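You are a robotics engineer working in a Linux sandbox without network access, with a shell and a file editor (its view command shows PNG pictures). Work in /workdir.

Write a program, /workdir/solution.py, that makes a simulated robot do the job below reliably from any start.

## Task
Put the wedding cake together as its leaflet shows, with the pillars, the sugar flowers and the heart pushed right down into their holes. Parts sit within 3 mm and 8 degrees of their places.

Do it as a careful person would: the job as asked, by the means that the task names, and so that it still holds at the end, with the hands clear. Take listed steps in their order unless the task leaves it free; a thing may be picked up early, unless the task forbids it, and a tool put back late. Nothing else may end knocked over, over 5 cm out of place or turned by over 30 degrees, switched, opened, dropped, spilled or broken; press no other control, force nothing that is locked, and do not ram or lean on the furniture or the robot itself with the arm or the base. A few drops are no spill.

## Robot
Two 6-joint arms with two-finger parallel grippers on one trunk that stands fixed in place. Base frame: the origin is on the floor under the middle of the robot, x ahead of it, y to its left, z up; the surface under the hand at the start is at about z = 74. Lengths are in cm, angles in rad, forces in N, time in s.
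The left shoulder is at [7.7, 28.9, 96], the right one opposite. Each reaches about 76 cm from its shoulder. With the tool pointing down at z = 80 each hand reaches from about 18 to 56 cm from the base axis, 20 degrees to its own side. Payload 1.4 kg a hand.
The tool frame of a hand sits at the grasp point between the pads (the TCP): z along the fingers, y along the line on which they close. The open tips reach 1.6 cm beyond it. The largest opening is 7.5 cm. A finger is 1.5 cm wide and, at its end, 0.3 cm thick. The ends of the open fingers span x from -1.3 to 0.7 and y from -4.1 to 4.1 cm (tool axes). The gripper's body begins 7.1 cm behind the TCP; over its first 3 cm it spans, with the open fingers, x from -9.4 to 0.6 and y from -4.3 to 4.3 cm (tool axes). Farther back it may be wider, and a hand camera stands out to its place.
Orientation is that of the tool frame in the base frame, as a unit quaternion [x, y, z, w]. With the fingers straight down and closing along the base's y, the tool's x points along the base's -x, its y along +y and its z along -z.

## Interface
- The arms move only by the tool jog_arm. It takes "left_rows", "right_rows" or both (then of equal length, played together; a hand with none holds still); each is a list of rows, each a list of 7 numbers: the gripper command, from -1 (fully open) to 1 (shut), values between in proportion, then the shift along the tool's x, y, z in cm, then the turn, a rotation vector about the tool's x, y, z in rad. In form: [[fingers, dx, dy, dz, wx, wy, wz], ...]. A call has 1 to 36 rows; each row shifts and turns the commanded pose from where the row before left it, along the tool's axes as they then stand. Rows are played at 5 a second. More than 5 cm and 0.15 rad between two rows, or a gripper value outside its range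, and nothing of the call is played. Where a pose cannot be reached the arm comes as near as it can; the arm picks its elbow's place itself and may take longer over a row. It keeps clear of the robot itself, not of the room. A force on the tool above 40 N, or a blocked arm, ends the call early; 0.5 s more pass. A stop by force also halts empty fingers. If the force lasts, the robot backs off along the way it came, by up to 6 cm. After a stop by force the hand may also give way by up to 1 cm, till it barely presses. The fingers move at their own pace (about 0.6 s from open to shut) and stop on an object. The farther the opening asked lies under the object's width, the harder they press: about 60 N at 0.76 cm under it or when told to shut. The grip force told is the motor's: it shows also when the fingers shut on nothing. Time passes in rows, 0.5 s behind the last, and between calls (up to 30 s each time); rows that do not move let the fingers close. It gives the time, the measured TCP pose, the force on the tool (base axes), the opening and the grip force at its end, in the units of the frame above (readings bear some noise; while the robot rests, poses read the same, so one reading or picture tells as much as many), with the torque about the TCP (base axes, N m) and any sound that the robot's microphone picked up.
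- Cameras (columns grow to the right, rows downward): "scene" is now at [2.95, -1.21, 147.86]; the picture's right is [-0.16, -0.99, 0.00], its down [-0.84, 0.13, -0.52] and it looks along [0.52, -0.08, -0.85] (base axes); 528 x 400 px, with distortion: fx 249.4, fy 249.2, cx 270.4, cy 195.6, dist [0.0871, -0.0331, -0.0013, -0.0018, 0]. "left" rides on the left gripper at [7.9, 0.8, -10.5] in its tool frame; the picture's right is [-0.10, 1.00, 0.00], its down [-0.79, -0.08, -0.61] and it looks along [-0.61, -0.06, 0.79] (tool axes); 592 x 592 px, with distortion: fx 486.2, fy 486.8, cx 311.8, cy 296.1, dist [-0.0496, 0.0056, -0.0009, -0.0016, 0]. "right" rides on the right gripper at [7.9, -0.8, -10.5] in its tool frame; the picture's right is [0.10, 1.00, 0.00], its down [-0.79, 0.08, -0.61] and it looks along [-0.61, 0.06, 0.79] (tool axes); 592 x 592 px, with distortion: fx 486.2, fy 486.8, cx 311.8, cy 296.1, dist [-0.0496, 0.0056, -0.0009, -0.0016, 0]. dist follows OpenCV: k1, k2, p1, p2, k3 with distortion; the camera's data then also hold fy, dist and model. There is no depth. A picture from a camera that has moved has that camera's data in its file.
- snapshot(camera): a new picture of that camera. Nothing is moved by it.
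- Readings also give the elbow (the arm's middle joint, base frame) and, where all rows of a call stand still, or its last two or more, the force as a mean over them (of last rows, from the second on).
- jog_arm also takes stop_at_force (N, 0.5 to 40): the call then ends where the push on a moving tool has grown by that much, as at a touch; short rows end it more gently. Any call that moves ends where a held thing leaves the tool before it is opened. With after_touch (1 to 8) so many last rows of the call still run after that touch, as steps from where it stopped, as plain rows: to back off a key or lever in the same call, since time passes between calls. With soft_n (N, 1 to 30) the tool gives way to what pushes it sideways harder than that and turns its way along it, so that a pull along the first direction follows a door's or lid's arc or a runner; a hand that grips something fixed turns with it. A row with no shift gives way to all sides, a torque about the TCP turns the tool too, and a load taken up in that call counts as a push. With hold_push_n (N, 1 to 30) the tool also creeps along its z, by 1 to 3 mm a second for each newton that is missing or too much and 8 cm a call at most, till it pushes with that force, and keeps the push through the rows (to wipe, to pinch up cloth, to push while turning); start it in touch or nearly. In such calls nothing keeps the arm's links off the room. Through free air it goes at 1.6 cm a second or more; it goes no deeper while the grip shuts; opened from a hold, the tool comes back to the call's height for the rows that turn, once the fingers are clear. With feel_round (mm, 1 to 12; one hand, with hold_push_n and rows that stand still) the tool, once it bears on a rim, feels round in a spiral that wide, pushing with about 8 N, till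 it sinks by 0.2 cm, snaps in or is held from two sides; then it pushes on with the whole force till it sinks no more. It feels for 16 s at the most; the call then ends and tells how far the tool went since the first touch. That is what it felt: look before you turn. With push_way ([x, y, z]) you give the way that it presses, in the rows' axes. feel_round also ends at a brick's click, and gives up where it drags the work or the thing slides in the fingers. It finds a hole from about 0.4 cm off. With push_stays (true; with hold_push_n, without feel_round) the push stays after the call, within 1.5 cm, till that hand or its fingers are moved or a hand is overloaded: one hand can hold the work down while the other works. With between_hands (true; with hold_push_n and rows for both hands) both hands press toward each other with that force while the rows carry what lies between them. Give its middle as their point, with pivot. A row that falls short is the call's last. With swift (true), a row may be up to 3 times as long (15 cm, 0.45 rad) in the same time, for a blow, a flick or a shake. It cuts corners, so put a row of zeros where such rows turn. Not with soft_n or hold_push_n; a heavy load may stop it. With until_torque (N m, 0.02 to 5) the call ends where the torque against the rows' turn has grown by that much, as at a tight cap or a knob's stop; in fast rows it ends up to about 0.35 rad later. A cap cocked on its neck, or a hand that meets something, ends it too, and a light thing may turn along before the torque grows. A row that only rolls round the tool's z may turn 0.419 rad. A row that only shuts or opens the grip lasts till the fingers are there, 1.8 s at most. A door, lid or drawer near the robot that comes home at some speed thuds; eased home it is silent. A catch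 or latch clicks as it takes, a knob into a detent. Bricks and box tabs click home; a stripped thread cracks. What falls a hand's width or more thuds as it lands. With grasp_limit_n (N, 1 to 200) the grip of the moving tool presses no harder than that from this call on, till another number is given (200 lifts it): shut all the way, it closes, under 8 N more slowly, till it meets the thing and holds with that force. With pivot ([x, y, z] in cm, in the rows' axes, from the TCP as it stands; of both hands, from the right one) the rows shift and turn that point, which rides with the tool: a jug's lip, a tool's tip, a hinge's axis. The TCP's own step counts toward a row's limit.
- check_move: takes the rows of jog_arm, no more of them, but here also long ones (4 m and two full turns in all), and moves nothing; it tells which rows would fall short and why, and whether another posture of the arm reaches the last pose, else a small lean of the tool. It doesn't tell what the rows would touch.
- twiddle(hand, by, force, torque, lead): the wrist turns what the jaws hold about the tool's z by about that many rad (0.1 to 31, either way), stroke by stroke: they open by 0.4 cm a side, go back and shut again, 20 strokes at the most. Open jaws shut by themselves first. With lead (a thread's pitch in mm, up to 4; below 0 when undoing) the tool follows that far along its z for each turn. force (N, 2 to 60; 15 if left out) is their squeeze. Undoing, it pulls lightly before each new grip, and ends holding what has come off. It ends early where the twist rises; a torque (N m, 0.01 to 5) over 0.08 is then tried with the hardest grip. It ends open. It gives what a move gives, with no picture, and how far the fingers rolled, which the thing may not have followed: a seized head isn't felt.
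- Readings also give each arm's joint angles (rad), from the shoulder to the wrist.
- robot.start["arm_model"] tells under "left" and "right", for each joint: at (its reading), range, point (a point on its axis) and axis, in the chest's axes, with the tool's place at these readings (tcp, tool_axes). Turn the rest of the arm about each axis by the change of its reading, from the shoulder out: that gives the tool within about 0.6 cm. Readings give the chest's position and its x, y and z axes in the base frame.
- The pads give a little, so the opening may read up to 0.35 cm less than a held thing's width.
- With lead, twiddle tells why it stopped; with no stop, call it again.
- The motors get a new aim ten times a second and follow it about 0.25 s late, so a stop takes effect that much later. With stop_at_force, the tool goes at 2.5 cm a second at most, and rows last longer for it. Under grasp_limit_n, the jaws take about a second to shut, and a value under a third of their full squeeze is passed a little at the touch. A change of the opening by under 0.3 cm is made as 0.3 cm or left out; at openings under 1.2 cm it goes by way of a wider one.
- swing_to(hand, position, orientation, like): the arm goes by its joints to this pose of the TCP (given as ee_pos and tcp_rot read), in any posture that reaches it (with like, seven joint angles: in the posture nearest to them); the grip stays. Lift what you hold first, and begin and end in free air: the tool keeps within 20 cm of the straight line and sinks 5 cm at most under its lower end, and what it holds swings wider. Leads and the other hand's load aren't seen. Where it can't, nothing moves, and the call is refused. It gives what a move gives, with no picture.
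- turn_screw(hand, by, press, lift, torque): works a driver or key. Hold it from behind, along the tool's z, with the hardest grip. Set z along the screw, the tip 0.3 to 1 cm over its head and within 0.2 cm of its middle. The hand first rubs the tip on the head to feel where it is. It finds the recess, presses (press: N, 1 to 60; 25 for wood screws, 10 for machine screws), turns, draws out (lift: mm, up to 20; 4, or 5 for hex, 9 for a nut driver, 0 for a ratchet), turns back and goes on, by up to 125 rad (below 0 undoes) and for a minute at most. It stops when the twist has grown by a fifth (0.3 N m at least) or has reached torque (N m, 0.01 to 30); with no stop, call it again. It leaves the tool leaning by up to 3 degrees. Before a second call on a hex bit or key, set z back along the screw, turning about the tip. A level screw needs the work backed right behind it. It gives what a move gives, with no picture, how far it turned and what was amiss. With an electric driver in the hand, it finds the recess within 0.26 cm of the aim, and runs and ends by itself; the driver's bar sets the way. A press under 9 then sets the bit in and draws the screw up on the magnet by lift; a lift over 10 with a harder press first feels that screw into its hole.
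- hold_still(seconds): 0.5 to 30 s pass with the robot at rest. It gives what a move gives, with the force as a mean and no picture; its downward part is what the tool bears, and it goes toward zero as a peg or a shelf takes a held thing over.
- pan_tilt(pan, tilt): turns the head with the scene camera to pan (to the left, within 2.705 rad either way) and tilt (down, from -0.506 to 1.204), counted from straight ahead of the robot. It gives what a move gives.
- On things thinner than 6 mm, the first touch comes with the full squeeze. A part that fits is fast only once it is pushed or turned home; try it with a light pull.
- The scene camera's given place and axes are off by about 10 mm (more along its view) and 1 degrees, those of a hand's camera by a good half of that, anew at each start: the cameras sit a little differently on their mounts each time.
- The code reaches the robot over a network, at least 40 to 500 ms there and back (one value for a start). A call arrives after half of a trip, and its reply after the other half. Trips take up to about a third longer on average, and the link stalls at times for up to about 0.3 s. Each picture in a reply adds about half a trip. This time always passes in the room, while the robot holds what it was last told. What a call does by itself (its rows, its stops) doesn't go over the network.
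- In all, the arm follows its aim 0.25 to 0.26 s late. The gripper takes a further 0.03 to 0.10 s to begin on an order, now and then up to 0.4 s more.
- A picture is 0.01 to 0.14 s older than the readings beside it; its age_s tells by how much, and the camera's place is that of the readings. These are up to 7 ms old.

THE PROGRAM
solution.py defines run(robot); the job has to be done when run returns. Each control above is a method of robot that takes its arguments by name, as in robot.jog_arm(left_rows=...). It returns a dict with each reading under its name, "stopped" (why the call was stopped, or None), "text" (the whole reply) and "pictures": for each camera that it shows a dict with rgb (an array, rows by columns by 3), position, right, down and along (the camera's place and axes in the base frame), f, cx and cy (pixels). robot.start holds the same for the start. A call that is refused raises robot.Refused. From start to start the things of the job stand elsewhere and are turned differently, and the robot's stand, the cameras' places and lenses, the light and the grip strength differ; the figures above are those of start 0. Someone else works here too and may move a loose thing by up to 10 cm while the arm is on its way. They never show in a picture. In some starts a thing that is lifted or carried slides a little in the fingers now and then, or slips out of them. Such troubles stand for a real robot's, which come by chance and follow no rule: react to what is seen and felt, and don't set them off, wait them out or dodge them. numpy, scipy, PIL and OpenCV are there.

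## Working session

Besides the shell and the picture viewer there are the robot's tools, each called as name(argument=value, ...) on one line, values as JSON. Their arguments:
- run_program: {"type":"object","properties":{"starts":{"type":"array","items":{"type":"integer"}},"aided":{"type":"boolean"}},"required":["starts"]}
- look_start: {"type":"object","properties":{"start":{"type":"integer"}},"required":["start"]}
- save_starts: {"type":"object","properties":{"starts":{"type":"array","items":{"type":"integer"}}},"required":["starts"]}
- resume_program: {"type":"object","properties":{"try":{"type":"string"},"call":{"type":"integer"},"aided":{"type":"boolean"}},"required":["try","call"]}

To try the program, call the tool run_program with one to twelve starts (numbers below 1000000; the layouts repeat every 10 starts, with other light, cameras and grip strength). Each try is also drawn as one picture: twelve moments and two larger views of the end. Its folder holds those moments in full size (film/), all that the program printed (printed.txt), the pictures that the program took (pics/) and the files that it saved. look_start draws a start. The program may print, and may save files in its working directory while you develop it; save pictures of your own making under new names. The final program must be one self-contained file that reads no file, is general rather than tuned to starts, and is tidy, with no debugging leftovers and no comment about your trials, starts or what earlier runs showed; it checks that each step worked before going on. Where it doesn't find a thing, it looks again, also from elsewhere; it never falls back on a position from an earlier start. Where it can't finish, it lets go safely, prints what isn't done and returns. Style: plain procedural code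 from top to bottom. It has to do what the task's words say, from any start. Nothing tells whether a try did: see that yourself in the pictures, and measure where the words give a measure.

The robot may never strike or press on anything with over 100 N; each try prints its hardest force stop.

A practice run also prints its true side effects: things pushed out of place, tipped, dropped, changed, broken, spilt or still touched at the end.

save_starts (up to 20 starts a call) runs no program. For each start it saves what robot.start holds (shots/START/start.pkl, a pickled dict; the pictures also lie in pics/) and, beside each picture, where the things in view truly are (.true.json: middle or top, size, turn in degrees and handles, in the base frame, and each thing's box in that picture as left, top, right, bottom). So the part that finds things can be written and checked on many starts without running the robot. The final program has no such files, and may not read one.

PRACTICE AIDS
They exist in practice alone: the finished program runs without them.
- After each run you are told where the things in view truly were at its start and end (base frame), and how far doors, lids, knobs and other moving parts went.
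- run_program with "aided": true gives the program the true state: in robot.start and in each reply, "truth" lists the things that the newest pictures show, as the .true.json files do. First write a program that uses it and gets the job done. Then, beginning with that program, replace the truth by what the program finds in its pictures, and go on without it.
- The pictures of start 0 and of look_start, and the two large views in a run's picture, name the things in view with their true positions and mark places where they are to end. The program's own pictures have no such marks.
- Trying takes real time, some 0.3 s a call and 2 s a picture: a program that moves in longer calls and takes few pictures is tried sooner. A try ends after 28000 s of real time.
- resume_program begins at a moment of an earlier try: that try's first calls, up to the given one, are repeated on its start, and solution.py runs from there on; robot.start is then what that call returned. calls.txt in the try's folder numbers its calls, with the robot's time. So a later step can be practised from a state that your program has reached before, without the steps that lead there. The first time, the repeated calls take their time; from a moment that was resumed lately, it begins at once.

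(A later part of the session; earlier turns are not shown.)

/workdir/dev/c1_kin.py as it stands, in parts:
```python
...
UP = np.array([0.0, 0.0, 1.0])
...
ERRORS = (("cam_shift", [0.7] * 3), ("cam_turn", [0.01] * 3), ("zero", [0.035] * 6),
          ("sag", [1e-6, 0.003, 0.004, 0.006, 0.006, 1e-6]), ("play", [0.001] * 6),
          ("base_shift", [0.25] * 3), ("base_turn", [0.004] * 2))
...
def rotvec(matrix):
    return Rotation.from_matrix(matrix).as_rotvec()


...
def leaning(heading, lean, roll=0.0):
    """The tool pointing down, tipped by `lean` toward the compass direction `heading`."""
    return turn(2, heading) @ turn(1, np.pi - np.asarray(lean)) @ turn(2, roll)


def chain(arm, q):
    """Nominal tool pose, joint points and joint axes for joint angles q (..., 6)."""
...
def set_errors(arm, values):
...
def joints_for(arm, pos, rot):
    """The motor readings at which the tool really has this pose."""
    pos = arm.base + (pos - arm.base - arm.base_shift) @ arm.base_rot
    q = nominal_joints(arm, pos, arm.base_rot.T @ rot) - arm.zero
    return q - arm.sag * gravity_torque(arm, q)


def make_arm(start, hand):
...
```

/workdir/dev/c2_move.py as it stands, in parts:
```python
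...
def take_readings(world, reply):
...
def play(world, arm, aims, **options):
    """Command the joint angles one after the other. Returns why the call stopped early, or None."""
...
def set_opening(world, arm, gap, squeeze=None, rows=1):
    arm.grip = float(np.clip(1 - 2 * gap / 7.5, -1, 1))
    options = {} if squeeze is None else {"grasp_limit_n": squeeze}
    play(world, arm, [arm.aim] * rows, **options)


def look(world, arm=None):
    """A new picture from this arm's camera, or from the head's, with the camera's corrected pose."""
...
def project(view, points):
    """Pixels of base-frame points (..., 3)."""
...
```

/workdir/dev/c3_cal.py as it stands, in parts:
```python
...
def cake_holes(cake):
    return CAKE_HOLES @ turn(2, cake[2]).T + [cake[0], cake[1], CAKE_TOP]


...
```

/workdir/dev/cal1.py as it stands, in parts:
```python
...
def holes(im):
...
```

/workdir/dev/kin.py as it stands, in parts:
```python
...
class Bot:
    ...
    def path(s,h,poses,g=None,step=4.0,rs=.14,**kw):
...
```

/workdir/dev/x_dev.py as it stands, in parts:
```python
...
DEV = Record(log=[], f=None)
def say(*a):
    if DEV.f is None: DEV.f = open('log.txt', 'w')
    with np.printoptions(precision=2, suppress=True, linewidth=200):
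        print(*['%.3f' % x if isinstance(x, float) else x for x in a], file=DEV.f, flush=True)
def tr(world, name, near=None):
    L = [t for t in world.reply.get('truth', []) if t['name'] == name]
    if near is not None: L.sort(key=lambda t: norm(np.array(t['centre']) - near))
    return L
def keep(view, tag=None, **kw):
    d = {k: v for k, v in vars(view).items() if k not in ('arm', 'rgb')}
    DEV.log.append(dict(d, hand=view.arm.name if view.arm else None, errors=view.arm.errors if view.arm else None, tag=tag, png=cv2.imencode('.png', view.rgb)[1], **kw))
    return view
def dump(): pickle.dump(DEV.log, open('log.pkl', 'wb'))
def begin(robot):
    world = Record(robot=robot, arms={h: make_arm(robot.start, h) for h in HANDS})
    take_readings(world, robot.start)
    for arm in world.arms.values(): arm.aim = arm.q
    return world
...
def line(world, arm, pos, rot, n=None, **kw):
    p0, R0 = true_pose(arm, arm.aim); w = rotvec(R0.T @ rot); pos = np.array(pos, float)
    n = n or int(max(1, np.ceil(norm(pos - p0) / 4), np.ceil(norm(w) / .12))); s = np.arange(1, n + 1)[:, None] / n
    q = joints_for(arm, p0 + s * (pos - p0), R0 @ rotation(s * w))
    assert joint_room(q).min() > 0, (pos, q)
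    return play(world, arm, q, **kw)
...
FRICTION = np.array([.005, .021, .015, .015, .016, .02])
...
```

run_program(starts=[3], aided=true)

```text
start 3: the program ran to its end; ended at 139 s after 96 calls; force stops 0; side effects: none; picture: runs/006_start3/film.png
truly, at the start (base frame, cm): bottom cake tier middle [45.5, -5.0, 78.1], turned -90.0 degrees; middle cake tier middle [50.0, 17.9, 78.7], turned -71.0 degrees; top cake tier middle [31.9, 24.1, 76.6], turned -147.0 degrees; cake pillar middle [37.3, 36.9, 80.7], turned -97.0 degrees; pillar collar middle [62.3, 21.3, 74.8], turned -114.0 degrees; cake pillar middle [43.2, 36.2, 80.7], turned -97.0 degrees; pillar collar middle [32.2, 10.3, 74.8], turned 9.0 degrees; cake pillar middle [49.2, 35.6, 80.7], turned -97.0 degrees; pillar collar middle [29.9, 35.9, 74.8], turned 8.0 degrees; sugar rose middle [49.6, -43.0, 76.2], turned 149.0 degrees; sugar rose middle [50.2, -24.1, 76.2], turned -104.0 degrees; sugar rose middle [28.6, -50.0, 75.0], turned -96.0 degrees; sugar rose middle [27.5, 4.6, 76.2], turned -7.0 degrees; sugar rose middle [32.9, -42.2, 76.1], turned 58.0 degrees; sugar rose middle [43.8, -28.0, 77.0], turned -90.0 degrees; sugar rosebud middle [28.7, -4.0, 76.1], turned -23.0 degrees
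truly, at the end (base frame, cm): bottom cake tier middle [45.5, -5.0, 78.1], turned -90.0 degrees; middle cake tier middle [50.0, 17.9, 78.7], turned -71.0 degrees; top cake tier middle [31.9, 24.1, 76.6], turned -147.0 degrees; cake pillar middle [37.3, 36.9, 80.7], turned -97.0 degrees; pillar collar middle [62.3, 21.3, 74.8], turned -114.0 degrees; cake pillar middle [43.2, 36.2, 80.7], turned -97.0 degrees; pillar collar middle [32.2, 10.3, 74.8], turned 9.0 degrees; cake pillar middle [49.2, 35.6, 80.7], turned -97.0 degrees; pillar collar middle [29.9, 35.9, 74.8], turned 8.0 degrees; sugar rose middle [49.6, -43.0, 76.2], turned 149.0 degrees; sugar rose middle [50.2, -24.1, 76.2], turned -104.0 degrees; sugar rose middle [28.6, -50.0, 75.0], turned -96.0 degrees; sugar rose middle [27.5, 4.6, 76.2], turned -7.0 degrees; sugar rose middle [43.8, -28.0, 77.0], turned -90.0 degrees; sugar rosebud middle [28.7, -4.0, 76.1], turned -23.0 degrees; sugar rosebud middle [41.6, -50.2, 76.0], turned -54.0 degrees
```

```bash
cd /workdir; cat runs/006_start3/log.txt; cat runs/006_start3/printed.txt | tail; grep -n -m3 -A0 xx runs/006_start3/calls.txt; wc -l runs/006_start3/calls.txt
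```

```text
true cake [45.5 -5.   0. ]
cal left 12 0.530 [45.38 -5.07  0.01] cpu 0.100 [ 0.01 -0.08  0.78] [ 0.03 -1.08  1.94 -0.96  0.82 -0.88] True
cal right 12 0.629 [45.44 -4.84  0.01] cpu 0.249 [ 0.29 -0.02 -0.48] [ 1.06  2.27  2.67 -1.46  0.98 -3.91] True
rep [ 10.47 -10.44 -11.91  20.53  17.52  19.66]
rep [ 10.62 -12.11 -12.97  24.16  21.23  16.47]
rep [  8.39 -12.74  -7.14  18.53  17.    16.75]
rep [  7.79 -10.87 -10.62  20.8   18.87  15.33]
rep [  4.14 -13.15  -5.12  19.58  13.4   12.5 ]
rep [ 6.64 -8.05 -9.05 14.78 16.53 11.8 ]
rep [ 6.89 -6.89 -8.99 15.92 16.98 13.63]
rep [  8.24  -5.54 -12.25  20.22  17.41  14.53]
rep [  6.63  -7.08 -12.62  19.76  13.57  15.35]
rep [10.98 -9.11 -8.9  18.77 17.3  18.59]
rep1 [  8.43 -14.82  -6.85  26.49  20.8   20.99]
rep1 [  9.09 -12.6   -3.86  17.5   20.34  15.13]
rep1 [  5.03 -15.15  -1.07  19.38  17.98  17.33]
rep1 [  8.93 -13.22  -5.28  20.37  21.55  18.01]
rep1 [  2.96 -11.69  -7.72  21.1   17.65  14.47]
rep1 [  5.62 -10.2   -7.83  18.21  19.14  16.44]
rep1 [  5.39 -16.48  -9.95  26.42  17.2   16.17]
rep1 [  8.79 -11.32 -11.74  25.7   19.99  16.59]
dither [7.05 0.19 0.86 0.26 0.33 3.82]
dither [ 3.24  4.39  5.64 -1.89  1.45  2.83]
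dither [ 4.93  0.97  3.46 -0.03  1.03  3.71]
dither [ 2.37  1.42  4.65 -3.15  0.51  0.37]
dither [ 1.99  3.44 -5.11  7.08 -0.68  3.54]
dither [ 5.77 -1.77  0.38  7.5   2.09  1.86]
dither [ 3.09  2.16  3.85  2.37 -1.42 -2.96]
dither [ 4.73 -4.24  7.61  5.82 -0.06  1.89]
swing [ 6.47 12.74 17.99 15.05 16.22 11.88] 0.900 head pan, tilt: [-0.112, 1.066] []
swing [  6.05  -8.27  16.52 -14.82  12.06   6.26] 0.800 head pan, tilt: [-0.112, 1.066] []
swing [  3.32  -9.86  17.94 -13.94   6.89   2.43] 0.800 head pan, tilt: [-0.112, 1.066] []
swing [  4.38 -10.35  19.36 -16.09   9.98   4.72] 0.800 head pan, tilt: [-0.112, 1.066] []
96 runs/006_start3/calls.txt
```

```bash
cd /workdir/dev; cat > off.py <<'E'
import sys,pickle,os
_d=os.path.dirname(os.path.abspath(__file__))
import glob as _g
for _f in sorted(_g.glob(_d+'/c[0-9]*_*.py'))+[_d+'/x_dev.py']: exec(compile(open(_f).read(),_f,'exec'))
np.set_printoptions(precision=2,suppress=True,linewidth=200)
_st=pickle.load(open(_d+'/../shots/0/start.pkl','rb'))
def load(run):
    out=[]
    for d in pickle.load(open(f'{_d}/../runs/{run}/log.pkl','rb')):
        v=Record(**d); v.rgb=cv2.imdecode(v.png,1); v.arm=None
        if v.hand: v.arm=make_arm(_st,v.hand); set_errors(v.arm,v.errors)
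        out.append(v)
    return out
def show(ims,cols=3,name='a',scale=1,flip=False):
    ims=[np.ascontiguousarray(i[::-1,::-1]) if flip else i for i in ims]
    H=max(i.shape[0] for i in ims); W=max(i.shape[1] for i in ims)
    ims=[np.pad(i,((0,H-i.shape[0]),(0,W-i.shape[1]),(0,0))) for i in ims]
    while len(ims)%cols: ims.append(ims[0]*0)
    m=np.vstack([np.hstack(ims[i:i+cols]) for i in range(0,len(ims),cols)])
    if scale!=1: m=cv2.resize(m,None,fx=scale,fy=scale,interpolation=cv2.INTER_AREA if scale<1 else cv2.INTER_CUBIC)
    cv2.imwrite(f'{_d}/../v/{name}.png',m[:,:,::-1])
E
cat > t.py <<'E'
from off import *
V=load('006_start3'); ims=[]
def box(im,v,lo,hi,col):
    p,R=v.other; C=np.array([[x,y,z] for x in (lo[0],hi[0]) for y in (lo[1],hi[1]) for z in (lo[2],hi[2])]); U=project(v,C@R.T+p)
    for i in range(8):
        for b in (1,2,4):
            if not i&b: cv2.line(im,tuple(U[i].astype(int)),tuple(U[i|b].astype(int)),col,1)
for v in V[::2]:
    im=(255*(v.rgb/255)**.5).astype(np.uint8)
    box(im,v,(-9.4,-4.3,-10.1),(.6,4.3,-7.1),(255,0,0)); box(im,v,(6,-1.5,-13.5),(11,3,-8.5),(0,255,0)); box(im,v,(-1.3,-4.1,0),(.7,4.1,1.6),(255,255,0))
    ims.append(im[::-1,::-1])
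for v in V[1::2]:
    c=project(v,v.other[0]+[0,0,8]).astype(int); im=(255*(v.rgb/255)**.5).astype(np.uint8)[max(c[1]-74,0):c[1]+74,c[0]-74:c[0]+74]; ims.append(cv2.resize(im,None,fx=4,fy=4,interpolation=cv2.INTER_CUBIC))
show(ims)
E
python3 t.py
```

```text
(no output)
```

View /workdir/v/a.png

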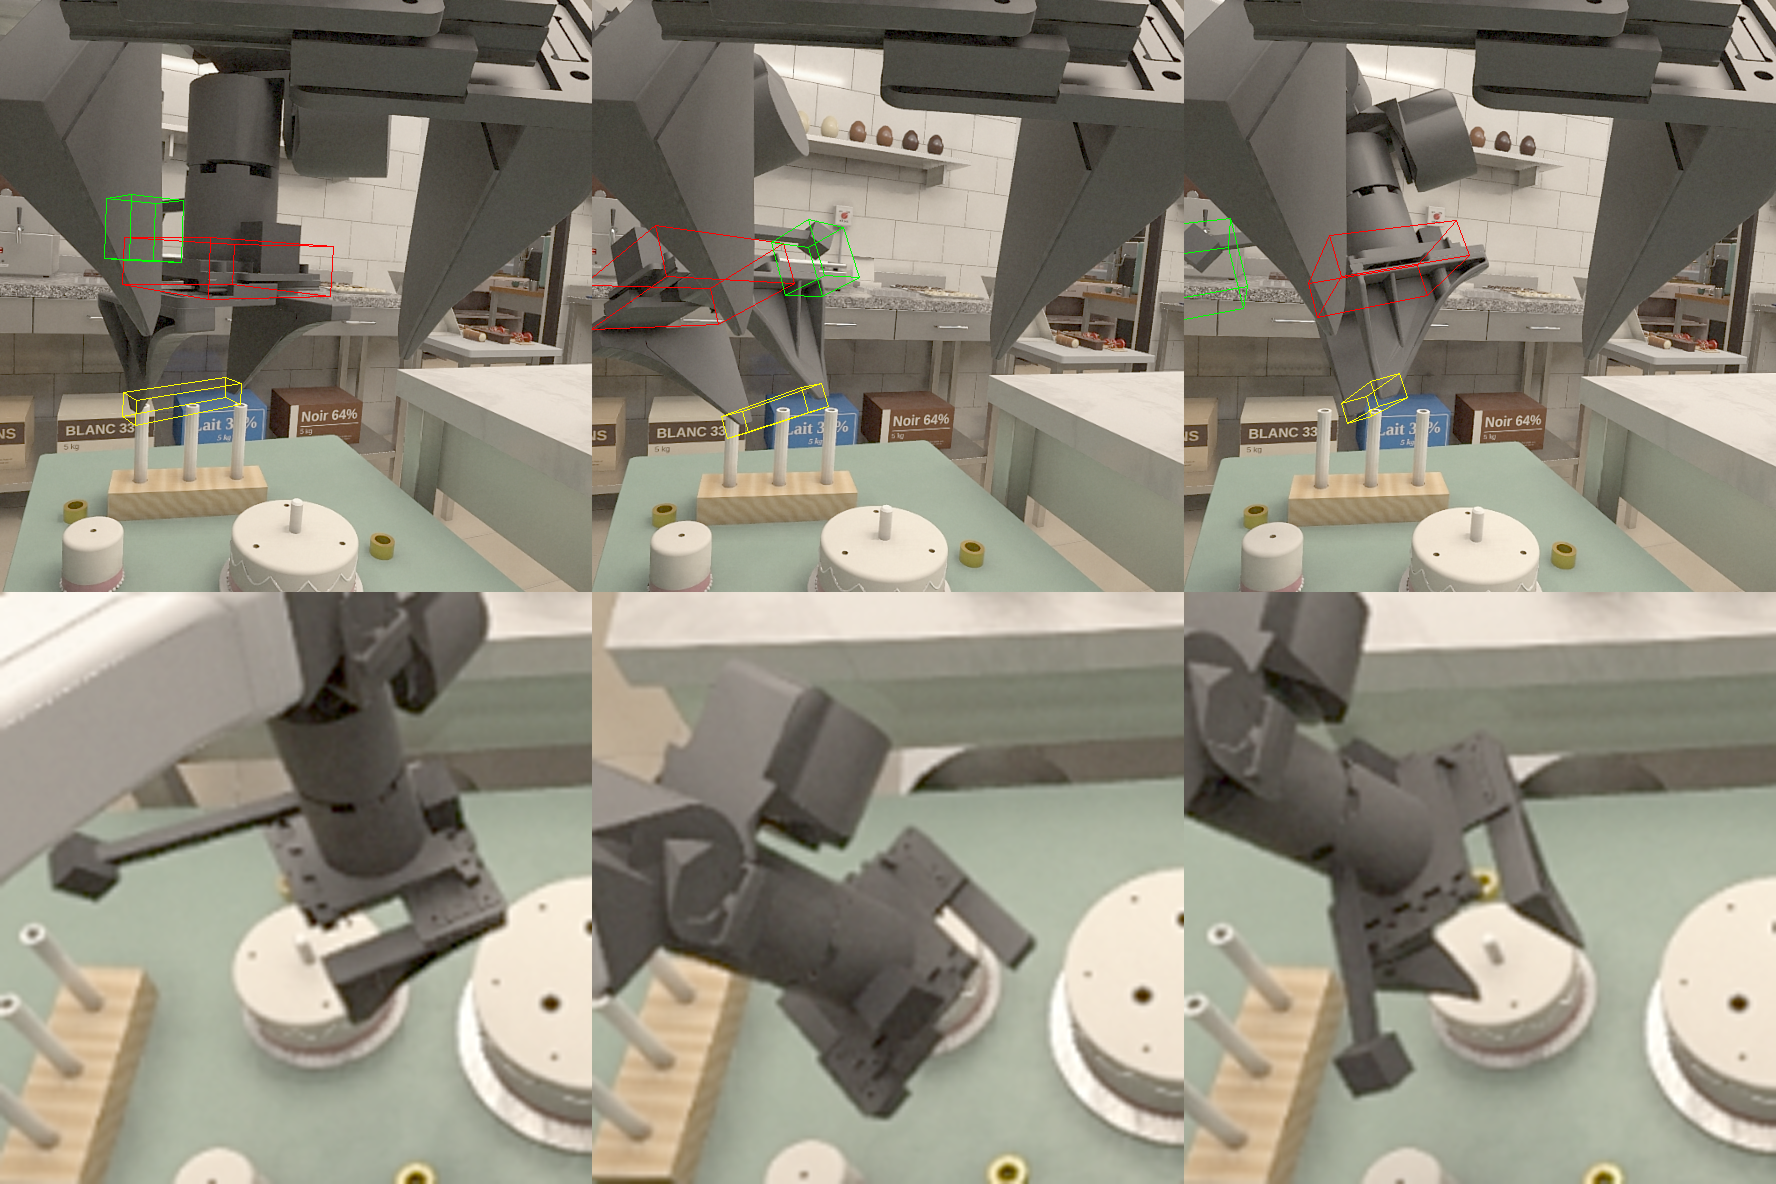

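```bash
cd /workdir/dev; sed -n 48,58p ../runs/006_start3/calls.txt | tr '\n' ';'; cat >> x_dev.py <<'E'
def sync(world, arm, q=None):
    q = arm.q.copy() if q is None else q; p, rot = chain(arm, q)[:2]
    r = world.robot.swing_to(hand=arm.name, position=list(map(float, p)), orientation=list(map(float, Rotation.from_matrix(rot).as_quat())))
    arm.aim = q; take_readings(world, r)
def restore(robot, run):
    w = begin(robot); a, b, w.cake = pickle.load(open('/workdir/runs/%s/cal.pkl' % run, 'rb'))
    set_errors(w.arms['left'], a); set_errors(w.arms['right'], b); take_readings(w, robot.start)
    for arm in w.arms.values(): sync(w, arm)
    return w, w.arms['left'], w.arms['right']
def dither(world, arm, pos, rot):
    g = joints_for(arm, pos, rot); amp = FRICTION * [2.5, 1.6, 1.7, 1.7, 1.7, 1.6]
    play(world, arm, [g + amp * (-1) ** i * a for i, a in enumerate(np.linspace(1.1, .5, 6))] + [g])
def note(world):
    r = world.reply; t = r['text'].split('\n')
    return [x for x in t if not x.startswith(('left_', 'right_', 'chest', 'head pan', 'time_s', 'left joints', 'right joints'))], r['stopped']
def state(world, arm, name, near, label=''):
    t = tr(world, name, near); t = t[0] if t else {}
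    c = np.array(t.get('centre', [0, 0, 0.]))
    say(label, 't', world.reply['time_s'], 'tcp', arm.pos, 'obj', c, 'tilt', t.get('tilt'), 'yaw', t.get('yaw'), 'in tool', (c - arm.pos) @ arm.rot, 'gap', arm.gap, 'gf', world.reply[arm.name + '_grip_force'], 'F', arm.force, *note(world))
E
cat > e3.py <<'E'
def run(robot):
    w, L, R = restore(robot, '006_start3'); G = np.array([0, 0, .7]); holes = cake_holes(w.cake)
    for name, xy, hz, hole, sq, off in [('sugar rose', (43.8, -28.0), 78.3, 4, 15, [0.0, 0, 0]), ('sugar rosebud', (38.3, -28.0), 78.1, 3, 30, [0.2, .1, 0]), ('sugar rose', (50.2, -24.1), 77.5, 5, 200, [0, -.25, 0])]:
        H = np.array([*xy, hz]); rot = leaning(0.15, .45); p = H - rot @ G
        play(w, R, [joints_for(R, p + [0, 0, 12], rot)]); set_opening(w, R, 4.5)
        line(w, R, p + [0, 0, 4], rot); keep(look(w, R))
        line(w, R, p, rot); dither(w, R, p, rot); keep(look(w, R)); state(w, R, name, H, 'at'); say(R.pos - p)
        set_opening(w, R, 0, sq, 3); state(w, R, name, H, 'closed')
        line(w, R, p + [0, 0, 10], rot); keep(look(w, R)); state(w, R, name, R.pos, 'lifted')
        c = (np.array(tr(w, name, R.pos)[0]['centre']) - R.pos) @ R.rot
        tip = c + rot.T @ [0, 0, -2.2 if name == 'sugar rose' else -2.05]
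        rot = leaning(.5, .45); p = holes[hole] + off - rot @ tip
        line(w, R, p + [0, 0, 3], rot); line(w, R, p + [0, 0, .7], rot); dither(w, R, p + [0, 0, .7], rot); keep(look(w, R)); state(w, R, name, R.pos, 'over'); say('hole', holes[hole], R.pos + R.rot @ tip)
        r = robot.jog_arm(right_rows=[[1, 0, 0, 0, 0, 0, 0]] * 5, hold_push_n=8, feel_round=4, push_way=list(map(float, R.rot.T @ -UP))); take_readings(w, r)
        keep(look(w, R)); state(w, R, name, R.pos, 'felt'); say(R.pos + R.rot @ tip, np.degrees(rotvec(R.rot @ rot.T)))
        set_opening(w, R, 4.2, 200, 2); state(w, R, name, R.pos, 'open'); keep(look(w, R))
        sync(w, R); line(w, R, R.pos + [0, 0, 6], rot); keep(look(w, R)); state(w, R, name, holes[hole], 'gone')
    dump()
E
cd ..; ./mk dev/c1_kin.py dev/c2_move.py dev/c3_cal.py dev/x_dev.py dev/e3.py
```

```text
48 52.9 s jog_arm;49 53.0 s snapshot;50 56.2 s jog_arm;51 56.3 s snapshot;52 60.5 s jog_arm;53 64.3 s jog_arm;54 67.9 s jog_arm;55 68.0 s snapshot;56 68.2 s snapshot;57 71.0 s jog_arm;58 71.9 s jog_arm;
```

resume_program(try="runs/006_start3", call=52, aided=true)

```text
start 3: the program ran to its end; ended at 157 s after 65 calls; force stops 0; side effects: none; picture: runs/007_start3/film.png
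truly, at the start (base frame, cm): bottom cake tier middle [45.5, -5.0, 78.1], turned -90.0 degrees; middle cake tier middle [50.0, 17.9, 78.7], turned -71.0 degrees; top cake tier middle [31.9, 24.1, 76.6], turned -147.0 degrees; cake pillar middle [37.3, 36.9, 80.7], turned -97.0 degrees; pillar collar middle [62.3, 21.3, 74.8], turned -114.0 degrees; cake pillar middle [43.2, 36.2, 80.7], turned -97.0 degrees; pillar collar middle [32.2, 10.3, 74.8], turned 9.0 degrees; cake pillar middle [49.2, 35.6, 80.7], turned -97.0 degrees; pillar collar middle [29.9, 35.9, 74.8], turned 8.0 degrees; sugar rose middle [49.6, -43.0, 76.2], turned 149.0 degrees; sugar rose middle [50.2, -24.1, 76.2], turned -104.0 degrees; sugar rose middle [28.6, -50.0, 75.0], turned -96.0 degrees; sugar rose middle [27.5, 4.6, 76.2], turned -7.0 degrees; sugar rose middle [32.9, -42.2, 76.1], turned 58.0 degrees; sugar rose middle [43.8, -28.0, 77.0], turned -90.0 degrees; sugar rosebud middle [28.7, -4.0, 76.1], turned -23.0 degrees
truly, at the end (base frame, cm): bottom cake tier middle [45.7, -5.0, 78.1], turned -88.0 degrees; middle cake tier middle [50.0, 17.9, 78.7], turned -71.0 degrees; top cake tier middle [31.9, 24.1, 76.6], turned -147.0 degrees; cake pillar middle [37.3, 36.9, 80.7], turned -97.0 degrees; pillar collar middle [62.3, 21.3, 74.8], turned -114.0 degrees; cake pillar middle [43.2, 36.2, 80.7], turned -97.0 degrees; pillar collar middle [32.2, 10.3, 74.8], turned 9.0 degrees; cake pillar middle [49.2, 35.6, 80.7], turned -97.0 degrees; pillar collar middle [29.9, 35.9, 74.8], turned 8.0 degrees; sugar rose middle [52.8, -8.9, 82.0], turned -82.0 degrees; sugar rose middle [27.5, 4.6, 76.2], turned -7.0 degrees; sugar rose middle [48.2, -12.6, 83.5], turned -68.0 degrees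; sugar rosebud middle [28.7, -4.0, 76.1], turned -23.0 degrees; sugar rosebud middle [48.4, -26.2, 74.8], turned 159.0 degrees; heart topper middle [43.7, -33.2, 78.4], turned -106.0 degrees; flower holder middle [38.2, -30.6, 75.6], turned -90.0 degrees
```

```bash
cd /workdir; d=$(ls -d runs/007*); cat $d/log.txt; cd dev; python3 -c "
from off import *
V=load('$(basename $d)'); show([v.rgb[60:460,100:500] for v in V],7,flip=True,scale=.7)"
```

```text
at t 70.300 tcp [ 43.13 -28.17  78.86] obj [ 43.8 -28.   77. ] tilt 0 yaw -90.000 in tool [0.17 0.08 1.97] gap 4.500 gf 0.100 F [-1.1 -0.4  0.2] [] None
[-0.37 -0.13 -0.07]
closed t 72.900 tcp [ 43.14 -28.16  78.86] obj [ 43.8 -28.   77. ] tilt 0 yaw -90.000 in tool [0.18 0.07 1.97] gap 2.700 gf 13.300 F [-1.2 -0.1  0. ] [] None
lifted t 74.100 tcp [ 44.   -28.14  88.5 ] obj [ 43.9 -28.   86.5] tilt 2 yaw -90.000 in tool [0.99 0.16 1.74] gap 2.700 gf 13.300 F [-0.4  0.1 -1.3] [] None
over t 79.200 tcp [ 45.35 -13.25  86.67] obj [ 45.6 -13.4  84.8] tilt 0 yaw -70.000 in tool [ 0.65 -0.25  1.77] gap 2.700 gf 12.900 F [ 1.5  0.1 -0.4] [] None
hole [ 45.51 -12.94  82.2 ] [ 45.09 -13.21  82.48]
felt t 88.900 tcp [ 48.07 -11.95  83.45] obj [ 47.6 -12.4  83.2] tilt 56 yaw -74.000 in tool [ 0.67 -0.17 -0.13] gap 2.650 gf 10.000 F [-0.5  0.1  0.6] ['the right tool went since the first touch: [0.78, 0.49, -1.4]', 'stopped in row 5 (right hand): it sank and bears again, or is held from two sides; the commanded pose is now the measured one'] stopped in row 5 (right hand): it sank and bears again, or is held from two sides; the commanded pose is now the measured one
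[ 48.34 -11.65  79.26] [ 3.17 -6.28  0.01]
open t 90.200 tcp [ 48.21 -11.91  83.81] obj [ 48.2 -12.6  83.3] tilt 87 yaw -69.000 in tool [ 0.56 -0.6   0.25] gap 4.250 gf 0.100 F [0.3 0.2 2.3] [] None
gone t 92.200 tcp [ 49.73 -11.45  90.3 ] obj [ 48.2 -12.6  83.5] tilt 87 yaw -69.000 in tool [ 5.   -0.28  4.99] gap 4.250 gf 0.000 F [-0.4 -0.2 -0.7] [] None
at t 99.300 tcp [ 38.12 -28.03  78.86] obj [28.7 -4.  76.1] tilt 2 yaw -23.000 in tool [ 6.26 25.19  0.01] gap 4.550 gf 0.000 F [0.1 0.4 2.2] [] None
[0.12 0.02 0.13]
closed t 101.900 tcp [ 38.14 -28.05  78.86] obj [28.7 -4.  76.1] tilt 2 yaw -23.000 in tool [ 6.26 25.22 -0.06] gap 1.980 gf 30.300 F [2.  0.3 1.7] [] None
lifted t 103.200 tcp [ 38.67 -27.98  88.62] obj [28.7 -4.  76.1] tilt 2 yaw -23.000 in tool [11.28 25.28  8.07] gap 1.900 gf 27.900 F [-0.2  0.3 -1.9] [] None
over t 108.500 tcp [ 56.43 -27.85  96.63] obj [28.7 -4.  76.1] tilt 2 yaw -23.000 in tool [20.43 34.11 13.35] gap 1.900 gf 27.300 F [ 4.  -0.1  1.5] [] None
hole [38.46 -8.95 82.2 ] [38.26 -8.89 82.64]
felt t 121.300 tcp [ 56.2  -27.76  88.6 ] obj [28.7 -4.  76.1] tilt 2 yaw -23.000 in tool [16.87 33.97  6.23] gap 1.900 gf 26.900 F [ 4.2 -0.2  0.9] [] None
[37.96 -8.83 74.66] [-0.25  1.14  0.02]
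open t 122.700 tcp [ 56.29 -27.75  88.61] obj [28.7 -4.  76.1] tilt 2 yaw -23.000 in tool [16.88 34.06  6.06] gap 4.200 gf 0.000 F [ 5.3 -0.5  0.7] [] None
gone t 124.600 tcp [ 56.87 -27.85  93.4 ] obj [28.7 -4.  76.1] tilt 2 yaw -23.000 in tool [19.36 34.57  9.58] gap 4.200 gf 0.200 F [ 0.5 -0.4 -1. ] [] None
at t 131.400 tcp [ 49.42 -24.13  77.84] obj [ 50.2 -24.1  76.2] tilt 2 yaw -104.000 in tool [-0.01 -0.09  1.81] gap 4.500 gf 0.000 F [-2.  -0.5 -0.6] [] None
[-0.48  0.01 -0.29]
closed t 132.900 tcp [ 49.43 -24.14  77.84] obj [ 50.2 -24.1  76.2] tilt 2 yaw -104.000 in tool [ 0.   -0.08  1.81] gap 2.620 gf 51.900 F [-1.5 -1.6  0.4] [] None
lifted t 134.200 tcp [ 50.64 -23.99  87.71] obj [ 50.7 -24.1  85.9] tilt 1 yaw -104.000 in tool [ 0.79 -0.12  1.63] gap 2.620 gf 52.100 F [-0.5  0.1 -1.1] [] None
over t 139.200 tcp [51.99 -9.   86.21] obj [52.3 -9.  84.4] tilt 3 yaw -83.000 in tool [ 0.51 -0.15  1.76] gap 2.620 gf 52.600 F [ 3.4  1.8 -0.1] [] None
hole [52.49 -8.83 82.2 ] [51.97 -9.14 82.21]
felt t 153.400 tcp [52.56 -8.72 83.7 ] obj [52.9 -8.8 82. ] tilt 4 yaw -82.000 in tool [ 0.64 -0.23  1.6 ] gap 2.600 gf 52.300 F [-1.7 -2.5  3.4] ['the right tool went since the first touch: [0.42, 0.24, -0.2]', 'stopped in row 5 (right hand): it sank and bears again, or is held from two sides; the commanded pose is now the measured one'] stopped in row 5 (right hand): it sank and bears again, or is held from two sides; the commanded pose is now the measured one
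[52.91 -8.68 79.71] [ 2.09 -4.2  -0.35]
open t 154.800 tcp [52.63 -8.78 83.86] obj [52.8 -8.9 81.9] tilt 0 yaw -82.000 in tool [ 0.91 -0.17  1.74] gap 4.200 gf 0.000 F [-3.1 -0.8  1.8] [] None
gone t 156.700 tcp [53.77 -8.22 90.38] obj [52.8 -8.9 82. ] tilt 0 yaw -82.000 in tool [ 5.13 -0.11  6.73] gap 4.200 gf 0.100 F [-1.1 -0.3 -1.3] [] None
```

View /workdir/v/a.png

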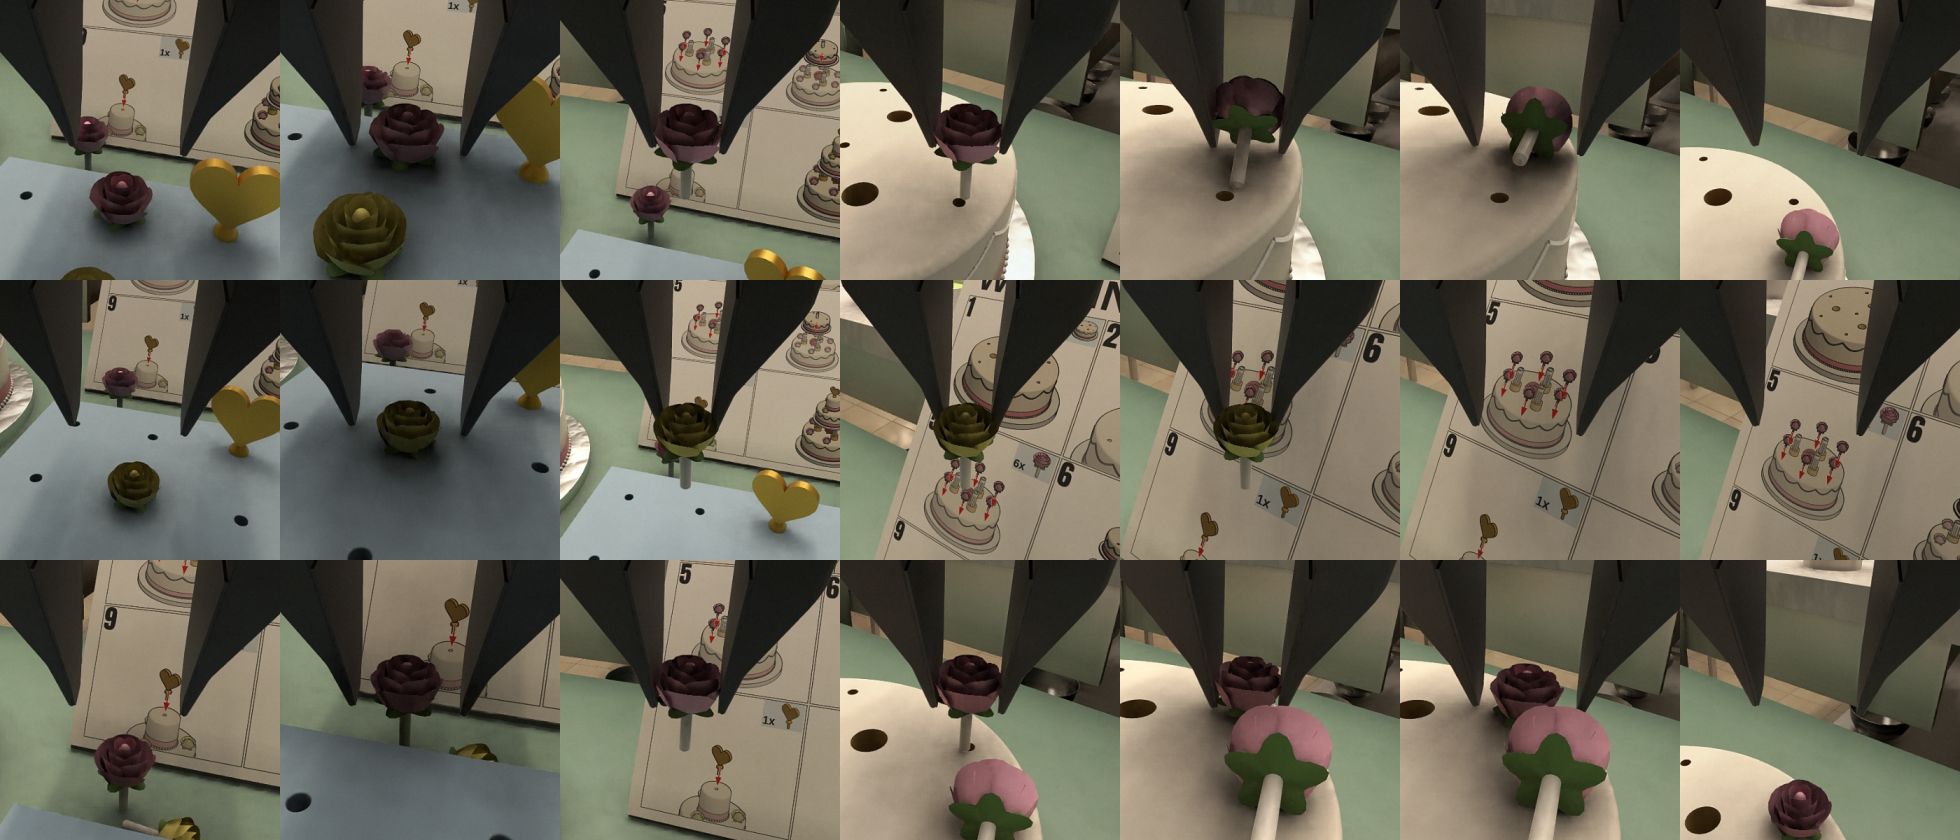

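```bash
cd /workdir/dev; cat > t.py <<'E'
from off import *
V=load('007_start3')
for i in (1,2,3,15,16,17): v=V[i]; print(i,v.tool_pos,v.q,v.heading)
a=V[1].arm
for k,_ in ERRORS: print(k,getattr(a,k)*(1 if 'shift' in k else 57.3))
ims=[]
for i,c in [(1,(43.8,-28,77)),(2,(43.9,-28,86.5)),(3,(45.6,-13.4,84.8)),(15,(50.2,-24.1,76.2)),(16,(50.7,-24.1,85.9)),(17,(52.3,-9,84.4))]:
    v=V[i]; im=(255*(v.rgb/255)**.6).astype(np.uint8); im=cv2.resize(im,None,fx=2,fy=2)
    for dz in (-2.2,.2,2.2): cv2.circle(im,tuple((2*project(v,np.array(c)+[0,0,dz])+.5).astype(int)),3,(0,255,255),-1)
    for hh in cake_holes(np.array([45.5,-5,0])): cv2.circle(im,tuple((2*project(v,hh)+.5).astype(int)),3,(255,0,0),-1)
    ims.append(im[250:750,450:750])
show(ims,6,flip=True)
E
python3 t.py
```

```text
1 [ 43.05 -28.19  78.86] [ 0.03  0.43  1.91  0.34 -0.06 -0.02] [ 1.  1.  1. -1. -1. -1.]
2 [ 43.49 -28.17  88.36] [ 0.03  0.21  1.77  0.7  -0.06 -0.02] [ 1. -1. -1.  1. -1. -1.]
3 [ 45.31 -13.28  86.65] [ 0.38  0.44  1.52  0.74 -0.07 -0.02] [ 1.  1.  1. -1. -1. -1.]
15 [ 49.36 -24.15  77.8 ] [ 0.12  0.65  1.58  0.46 -0.03  0.06] [ 1.  1.  1. -1.  1.  1.]
16 [ 50.21 -24.06  87.58] [ 0.12  0.47  1.44  0.76 -0.03  0.06] [ 1. -1. -1.  1.  1.  1.]
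17 [51.92 -9.03 86.22] [ 0.41  0.74  1.05  0.91 -0.05  0.01] [ 1.  1.  1. -1. -1. -1.]
cam_shift [ 0.29 -0.02 -0.48]
cam_turn [-0.21 -0.42 -0.47]
zero [ 1.06  2.27  2.67 -1.46  0.98 -3.91]
sag [ 0.   -0.11 -0.33 -0.33 -1.02 -0.  ]
play [-0.07 -0.12 -0.09  0.11  0.08  0.07]
base_shift [-0.02 -0.17  1.01]
base_turn [-0.27 -0.22]
```

View /workdir/v/a.png

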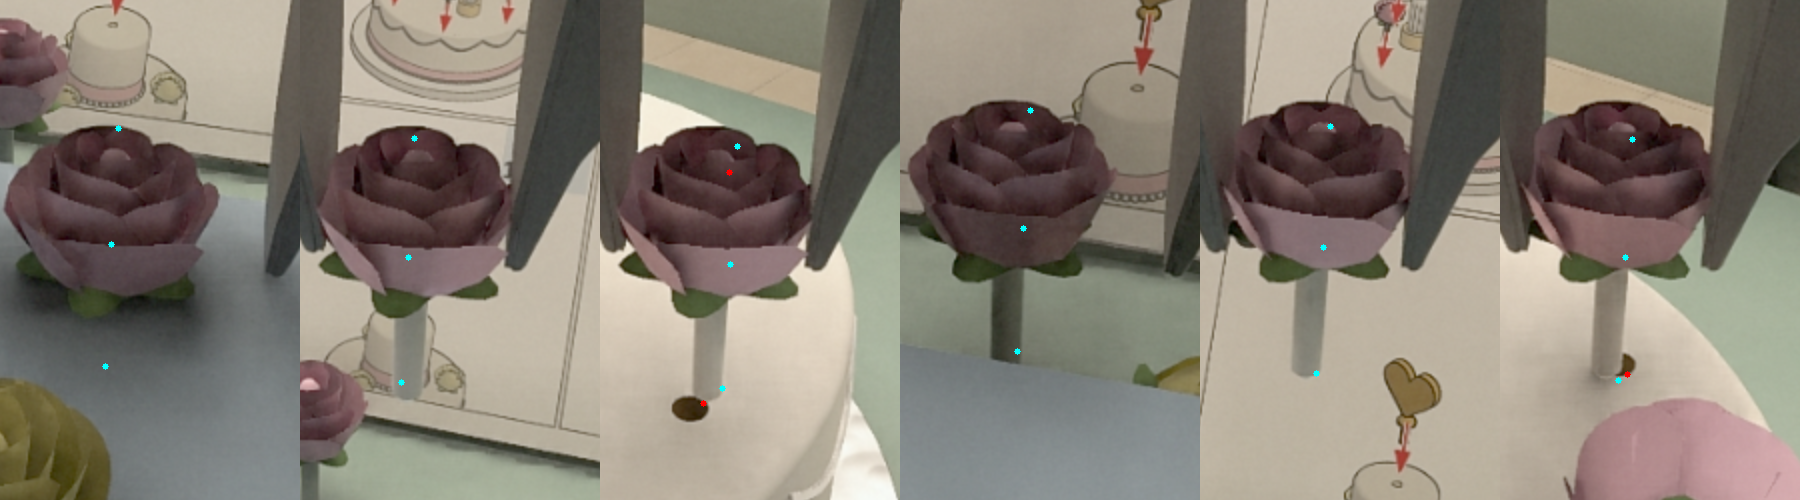

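```bash
cd /workdir/dev; cat > e4.py <<'E'
def run(robot):
    w, L, R = restore(robot, '006_start3')
    rot = leaning(0.1, .45); p = np.array([43., -18, 90])
    play(w, R, [joints_for(R, p, rot)])
    for k in range(5):
        q = R.q.copy(); take_readings(w, robot.hold_still(seconds=.5)); say('settle', (R.q - q) * 1000, (R.q - R.aim) * 1000)
    for js in ([0, 3], [1, 4], [2, 5]):
        m = np.zeros(6); m[js] = 1; out = []
        for s in (1, -1):
            for a in (.8, 1, 1.2, 1.4, 1.6, 1.8, 2.0, 2.3, 2.6, 1.2, 1.4, 1.6):
                q = R.q.copy()
                play(w, R, [q + s * a * m * FRICTION * [1.6, 1, 1, 1, 1, 1], q, q]); out.append([s * a, *((R.q - q)[js] * 1000)])
        with np.printoptions(precision=1, suppress=True, linewidth=250): print('pulse', js, '\n', np.array(out).T, file=DEV.f)
    for js in ([0, 3], [1, 4], [2, 5]):
        m = np.zeros(6); m[js] = 1; out = []; q = R.q.copy()
        for a in np.arange(.008, .05, .003):
            play(w, R, [q + a * m]); out.append([a * 1000, *((R.q - q)[js] * 1000)])
        with np.printoptions(precision=1, suppress=True, linewidth=250): print('ramp', js, '\n', np.array(out).T, file=DEV.f)
        play(w, R, [R.q.copy()])
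    # press on the table with shut fingers
    set_opening(w, R, 0, 20, 3); rot = leaning(0.3, .2); p = np.array([33., -17, 77])
    line(w, R, p + [0, 0, 10], rot); line(w, R, p, rot); dither(w, R, p, rot)
    for dz in np.arange(.5, 7, .5):
        line(w, R, p - [0, 0, dz], rot); r = robot.hold_still(seconds=.5); take_readings(w, r)
        say('press', p[2] - dz, R.pos, R.pos + R.rot @ [.5, 0, 1.6], R.force, np.array(r['right_torque']), (R.aim - R.q) * 1000)
    pos, rot, P, A = chain(R, R.q); say(np.cross(A, pos - P).T)
    line(w, R, p + [0, 0, 10], rot)
E
cd ..; ./mk dev/c1_kin.py dev/c2_move.py dev/c3_cal.py dev/x_dev.py dev/e4.py
```

```text
(no output)
```

resume_program(try="runs/006_start3", call=52)

```text
start 3: the program ran to its end; ended at 230 s after 156 calls; force stops 1, the hardest at 42 N; side effects: none; picture: runs/008_start3/film.png
truly, at the start (base frame, cm): bottom cake tier middle [45.5, -5.0, 78.1], turned -90.0 degrees; middle cake tier middle [50.0, 17.9, 78.7], turned -71.0 degrees; top cake tier middle [31.9, 24.1, 76.6], turned -147.0 degrees; cake pillar middle [37.3, 36.9, 80.7], turned -97.0 degrees; pillar collar middle [62.3, 21.3, 74.8], turned -114.0 degrees; cake pillar middle [43.2, 36.2, 80.7], turned -97.0 degrees; pillar collar middle [32.2, 10.3, 74.8], turned 9.0 degrees; cake pillar middle [49.2, 35.6, 80.7], turned -97.0 degrees; pillar collar middle [29.9, 35.9, 74.8], turned 8.0 degrees; sugar rose middle [49.6, -43.0, 76.2], turned 149.0 degrees; sugar rose middle [50.2, -24.1, 76.2], turned -104.0 degrees; sugar rose middle [28.6, -50.0, 75.0], turned -96.0 degrees; sugar rose middle [27.5, 4.6, 76.2], turned -7.0 degrees; sugar rose middle [32.9, -42.2, 76.1], turned 58.0 degrees; sugar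 rose middle [43.8, -28.0, 77.0], turned -90.0 degrees; sugar rosebud middle [28.7, -4.0, 76.1], turned -23.0 degrees
truly, at the end (base frame, cm): bottom cake tier middle [53.6, -4.2, 78.1], turned -90.0 degrees; middle cake tier middle [50.0, 17.9, 78.7], turned -71.0 degrees; top cake tier middle [31.9, 24.1, 76.6], turned -147.0 degrees; cake pillar middle [37.3, 36.9, 80.7], turned -97.0 degrees; pillar collar middle [62.3, 21.3, 74.8], turned -114.0 degrees; cake pillar middle [43.2, 36.2, 80.7], turned -97.0 degrees; pillar collar middle [32.2, 10.3, 74.8], turned 9.0 degrees; cake pillar middle [49.2, 35.6, 80.7], turned -97.0 degrees; pillar collar middle [29.9, 35.9, 74.8], turned 8.0 degrees; sugar rose middle [49.6, -43.0, 76.2], turned 149.0 degrees; sugar rose middle [50.2, -24.1, 76.2], turned -104.0 degrees; sugar rose middle [28.6, -50.0, 75.0], turned -96.0 degrees; sugar rose middle [27.5, 4.6, 76.2], turned -7.0 degrees; sugar rose middle [32.9, -42.2, 76.1], turned 58.0 degrees; sugar rose middle [43.8, -28.0, 77.0], turned -90.0 degrees; sugar rosebud middle [28.7, -4.0, 76.1], turned -23.0 degrees
```

```bash
cd /workdir; cat runs/008*/log.txt
```

```text
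settle [  1.06  -1.2    1.92 -14.57   5.28   3.49] [ -3.46 -16.75   1.89  11.3  -17.74 -10.63]
settle [ 0.93  0.45 -0.73  0.89  2.28  0.43] [ -2.53 -16.3    1.16  12.19 -15.46 -10.2 ]
settle [ 0.    0.11  0.27 -0.39  0.    0.  ] [ -2.53 -16.19   1.43  11.81 -15.46 -10.2 ]
settle [0. 0. 0. 0. 0. 0.] [ -2.53 -16.19   1.43  11.81 -15.46 -10.2 ]
settle [0. 0. 0. 0. 0. 0.] [ -2.53 -16.19   1.43  11.81 -15.46 -10.2 ]
pulse [0, 3] 
 [[ 0.8  1.   1.2  1.4  1.6  1.8  2.   2.3  2.6  1.2  1.4  1.6 -0.8 -1.  -1.2 -1.4 -1.6 -1.8 -2.  -2.3 -2.6 -1.2 -1.4 -1.6]
 [-1.1 -0.8  1.   0.5  2.1  1.5  3.3  1.8  1.7  0.6  0.9 -1.9 -0.9 -0.4 -1.1  0.5  0.2  0.1 -1.6  1.  -1.9 -0.6  0.2  0.1]
 [ 2.1  0.3  1.6  1.9  5.2  3.5  8.7 10.4 11.9  0.   4.4  6.   0.3  0.  -2.5 -1.5 -3.2 -0.4 -4.7 -6.9 -6.7 -0.  -1.9 -0.6]]
pulse [1, 4] 
 [[  0.8   1.    1.2   1.4   1.6   1.8   2.    2.3   2.6   1.2   1.4   1.6  -0.8  -1.   -1.2  -1.4  -1.6  -1.8  -2.   -2.3  -2.6  -1.2  -1.4  -1.6]
 [ -0.1   0.   -0.2   2.    2.3   1.5   5.3  15.7  12.4   1.6   1.6   2.5  -0.7   0.4   0.2  -0.9  -0.9  -2.2  -2.3 -13.2 -12.8  -0.7  -0.6  -1.8]
 [  0.3   0.    0.    1.4   1.1   3.7   5.5   4.5   9.3  -1.    2.1   3.9  -2.8  -0.1   0.1  -2.    0.3  -4.   -5.6  -6.2  -9.   -1.7  -2.2   1.3]]
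pulse [2, 5] 
 [[  0.8   1.    1.2   1.4   1.6   1.8   2.    2.3   2.6   1.2   1.4   1.6  -0.8  -1.   -1.2  -1.4  -1.6  -1.8  -2.   -2.3  -2.6  -1.2  -1.4  -1.6]
 [ -1.9   0.4   0.9   3.7   1.7   3.9   3.3  16.8  13.4   1.2   7.1   1.6  -0.1   1.9  -0.3  -1.4   0.1  -1.   -1.1  -4.3  -4.6  -0.4  -1.2   1. ]
 [  0.8   4.2   6.1   2.8   7.2   6.9  12.4  14.9  10.3   3.7   3.9   8.5   2.2  -3.1  -3.9  -3.   -7.6  -6.9  -6.2 -10.4 -10.3  -3.3  -2.   -3.9]]
ramp [0, 3] 
 [[ 8.  11.  14.  17.  20.  23.  26.  29.  32.  35.  38.  41.  44.  47. ]
 [ 3.6  5.6  5.6 16.9 17.4 19.8 20.  23.8 28.1 30.4 31.  33.5 40.5 40.5]
 [ 1.6  5.2  4.8  6.6  6.4 14.3 16.6 17.4 18.  25.4 27.4 30.4 34.3 41.3]]
ramp [1, 4] 
 [[ 8.  11.  14.  17.  20.  23.  26.  29.  32.  35.  38.  41.  44.  47. ]
 [ 0.   0.3  0.5  0.3  1.4  2.8  4.4 10.5 11.  11.7 12.2 21.7 21.7 24.1]
 [-0.1  1.8  1.9  1.5 10.7 11.9 10.9 13.2 12.8 21.  23.4 26.  25.9 32. ]]
ramp [2, 5] 
 [[ 8.  11.  14.  17.  20.  23.  26.  29.  32.  35.  38.  41.  44.  47. ]
 [-1.5 -0.4  5.6  7.2 11.9 13.1 17.6 17.3 24.1 29.9 30.4 31.5 37.  39.5]
 [ 1.9  1.1  3.1  8.5 12.7  9.8 11.8 21.2 19.8 22.3 30.3 32.3 33.9 33.4]]
press 76.500 [ 32.58 -17.1   76.64] [ 32.41 -17.16  74.97] [-2.5 -1.6  1.9] [-0.02  0.02 -0.03] [-3.73 11.43 -7.17 -6.56  0.9  -4.56]
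press 76.000 [ 32.68 -17.1   76.2 ] [ 32.5  -17.15  74.54] [-1.3 -0.4  2.2] [0.   0.07 0.01] [-2.81 12.46 -5.22 -7.72  0.26 -5.36]
press 75.500 [ 32.71 -17.05  75.71] [ 32.53 -17.11  74.04] [-1.5  0.4  1.6] [-0.03  0.03  0.  ] [-3.65 11.31 -3.05 -9.07  0.07 -6.17]
press 75.000 [ 32.75 -17.08  75.63] [ 32.58 -17.14  73.96] [-2.6 -1.   6.4] [-0.02 -0.01  0.  ] [ -2.02  24.93  -0.31 -25.73   0.42  -4.59]
press 74.500 [ 32.76 -17.11  75.59] [ 32.59 -17.16  73.92] [-3.2 -0.9 10.2] [-0.02  0.   -0.01] [ -1.2   40.79   1.05 -43.49   0.58  -3.99]
press 74.000 [ 32.77 -17.13  75.56] [ 32.59 -17.18  73.89] [-4.8 -2.1 15.1] [-0.06  0.   -0.04] [ -0.24  57.38   1.73 -61.06   0.57  -5.03]
press 73.500 [ 32.77 -17.13  75.53] [ 32.59 -17.19  73.87] [-5.7 -2.4 19.6] [-0.08  0.02 -0.07] [ -0.82  72.67   4.91 -82.36  -0.8   -5.47]
press 73.000 [ 32.97 -16.99  75.55] [ 32.78 -17.06  73.89] [-6.5 -3.5 25.1] [-0.12  0.03  0.  ] [  -2.33   83.24   17.91 -116.98   -1.48   -4.95]
press 72.500 [ 32.97 -16.99  75.51] [ 32.79 -17.06  73.85] [-6.6 -3.1 31.8] [-0.15  0.06 -0.05] [  -2.1    99.89   17.77 -133.82   -1.44   -4.73]
press 72.000 [ 32.81 -17.06  75.26] [ 32.62 -17.12  73.59] [-7.  -3.3 32.9] [-0.16  0.06 -0.04] [  -2.04  108.65   18.04 -151.55   -0.77   -4.98]
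press 71.500 [ 32.79 -17.09  75.16] [ 32.59 -17.16  73.5 ] [-8.7 -3.6 37.6] [-0.17  0.11 -0.03] [  -1.67  122.07   19.88 -171.54   -1.3    -4.58]
press 71.000 [ 32.97 -16.86  75.7 ] [ 32.78 -16.92  74.04] [-0.1  0.1  4.6] [-0.02 -0.03 -0.01] [  -3.53  155.6    24.02 -203.67    2.92   -4.62]
press 70.500 [ 32.97 -16.86  75.67] [ 32.77 -16.92  74.01] [-1.1 -0.1  8.6] [-0.06  0.08  0.04] [  -3.44  173.49   21.86 -219.74    2.94   -4.53]
[[-13.89 -18.38 -39.6  -22.13   7.17  -0.95]
 [ 27.73  -8.55 -18.42 -10.29 -15.01   4.29]
 [  0.   -29.   -16.79  -0.51  -0.88   0.17]]
```

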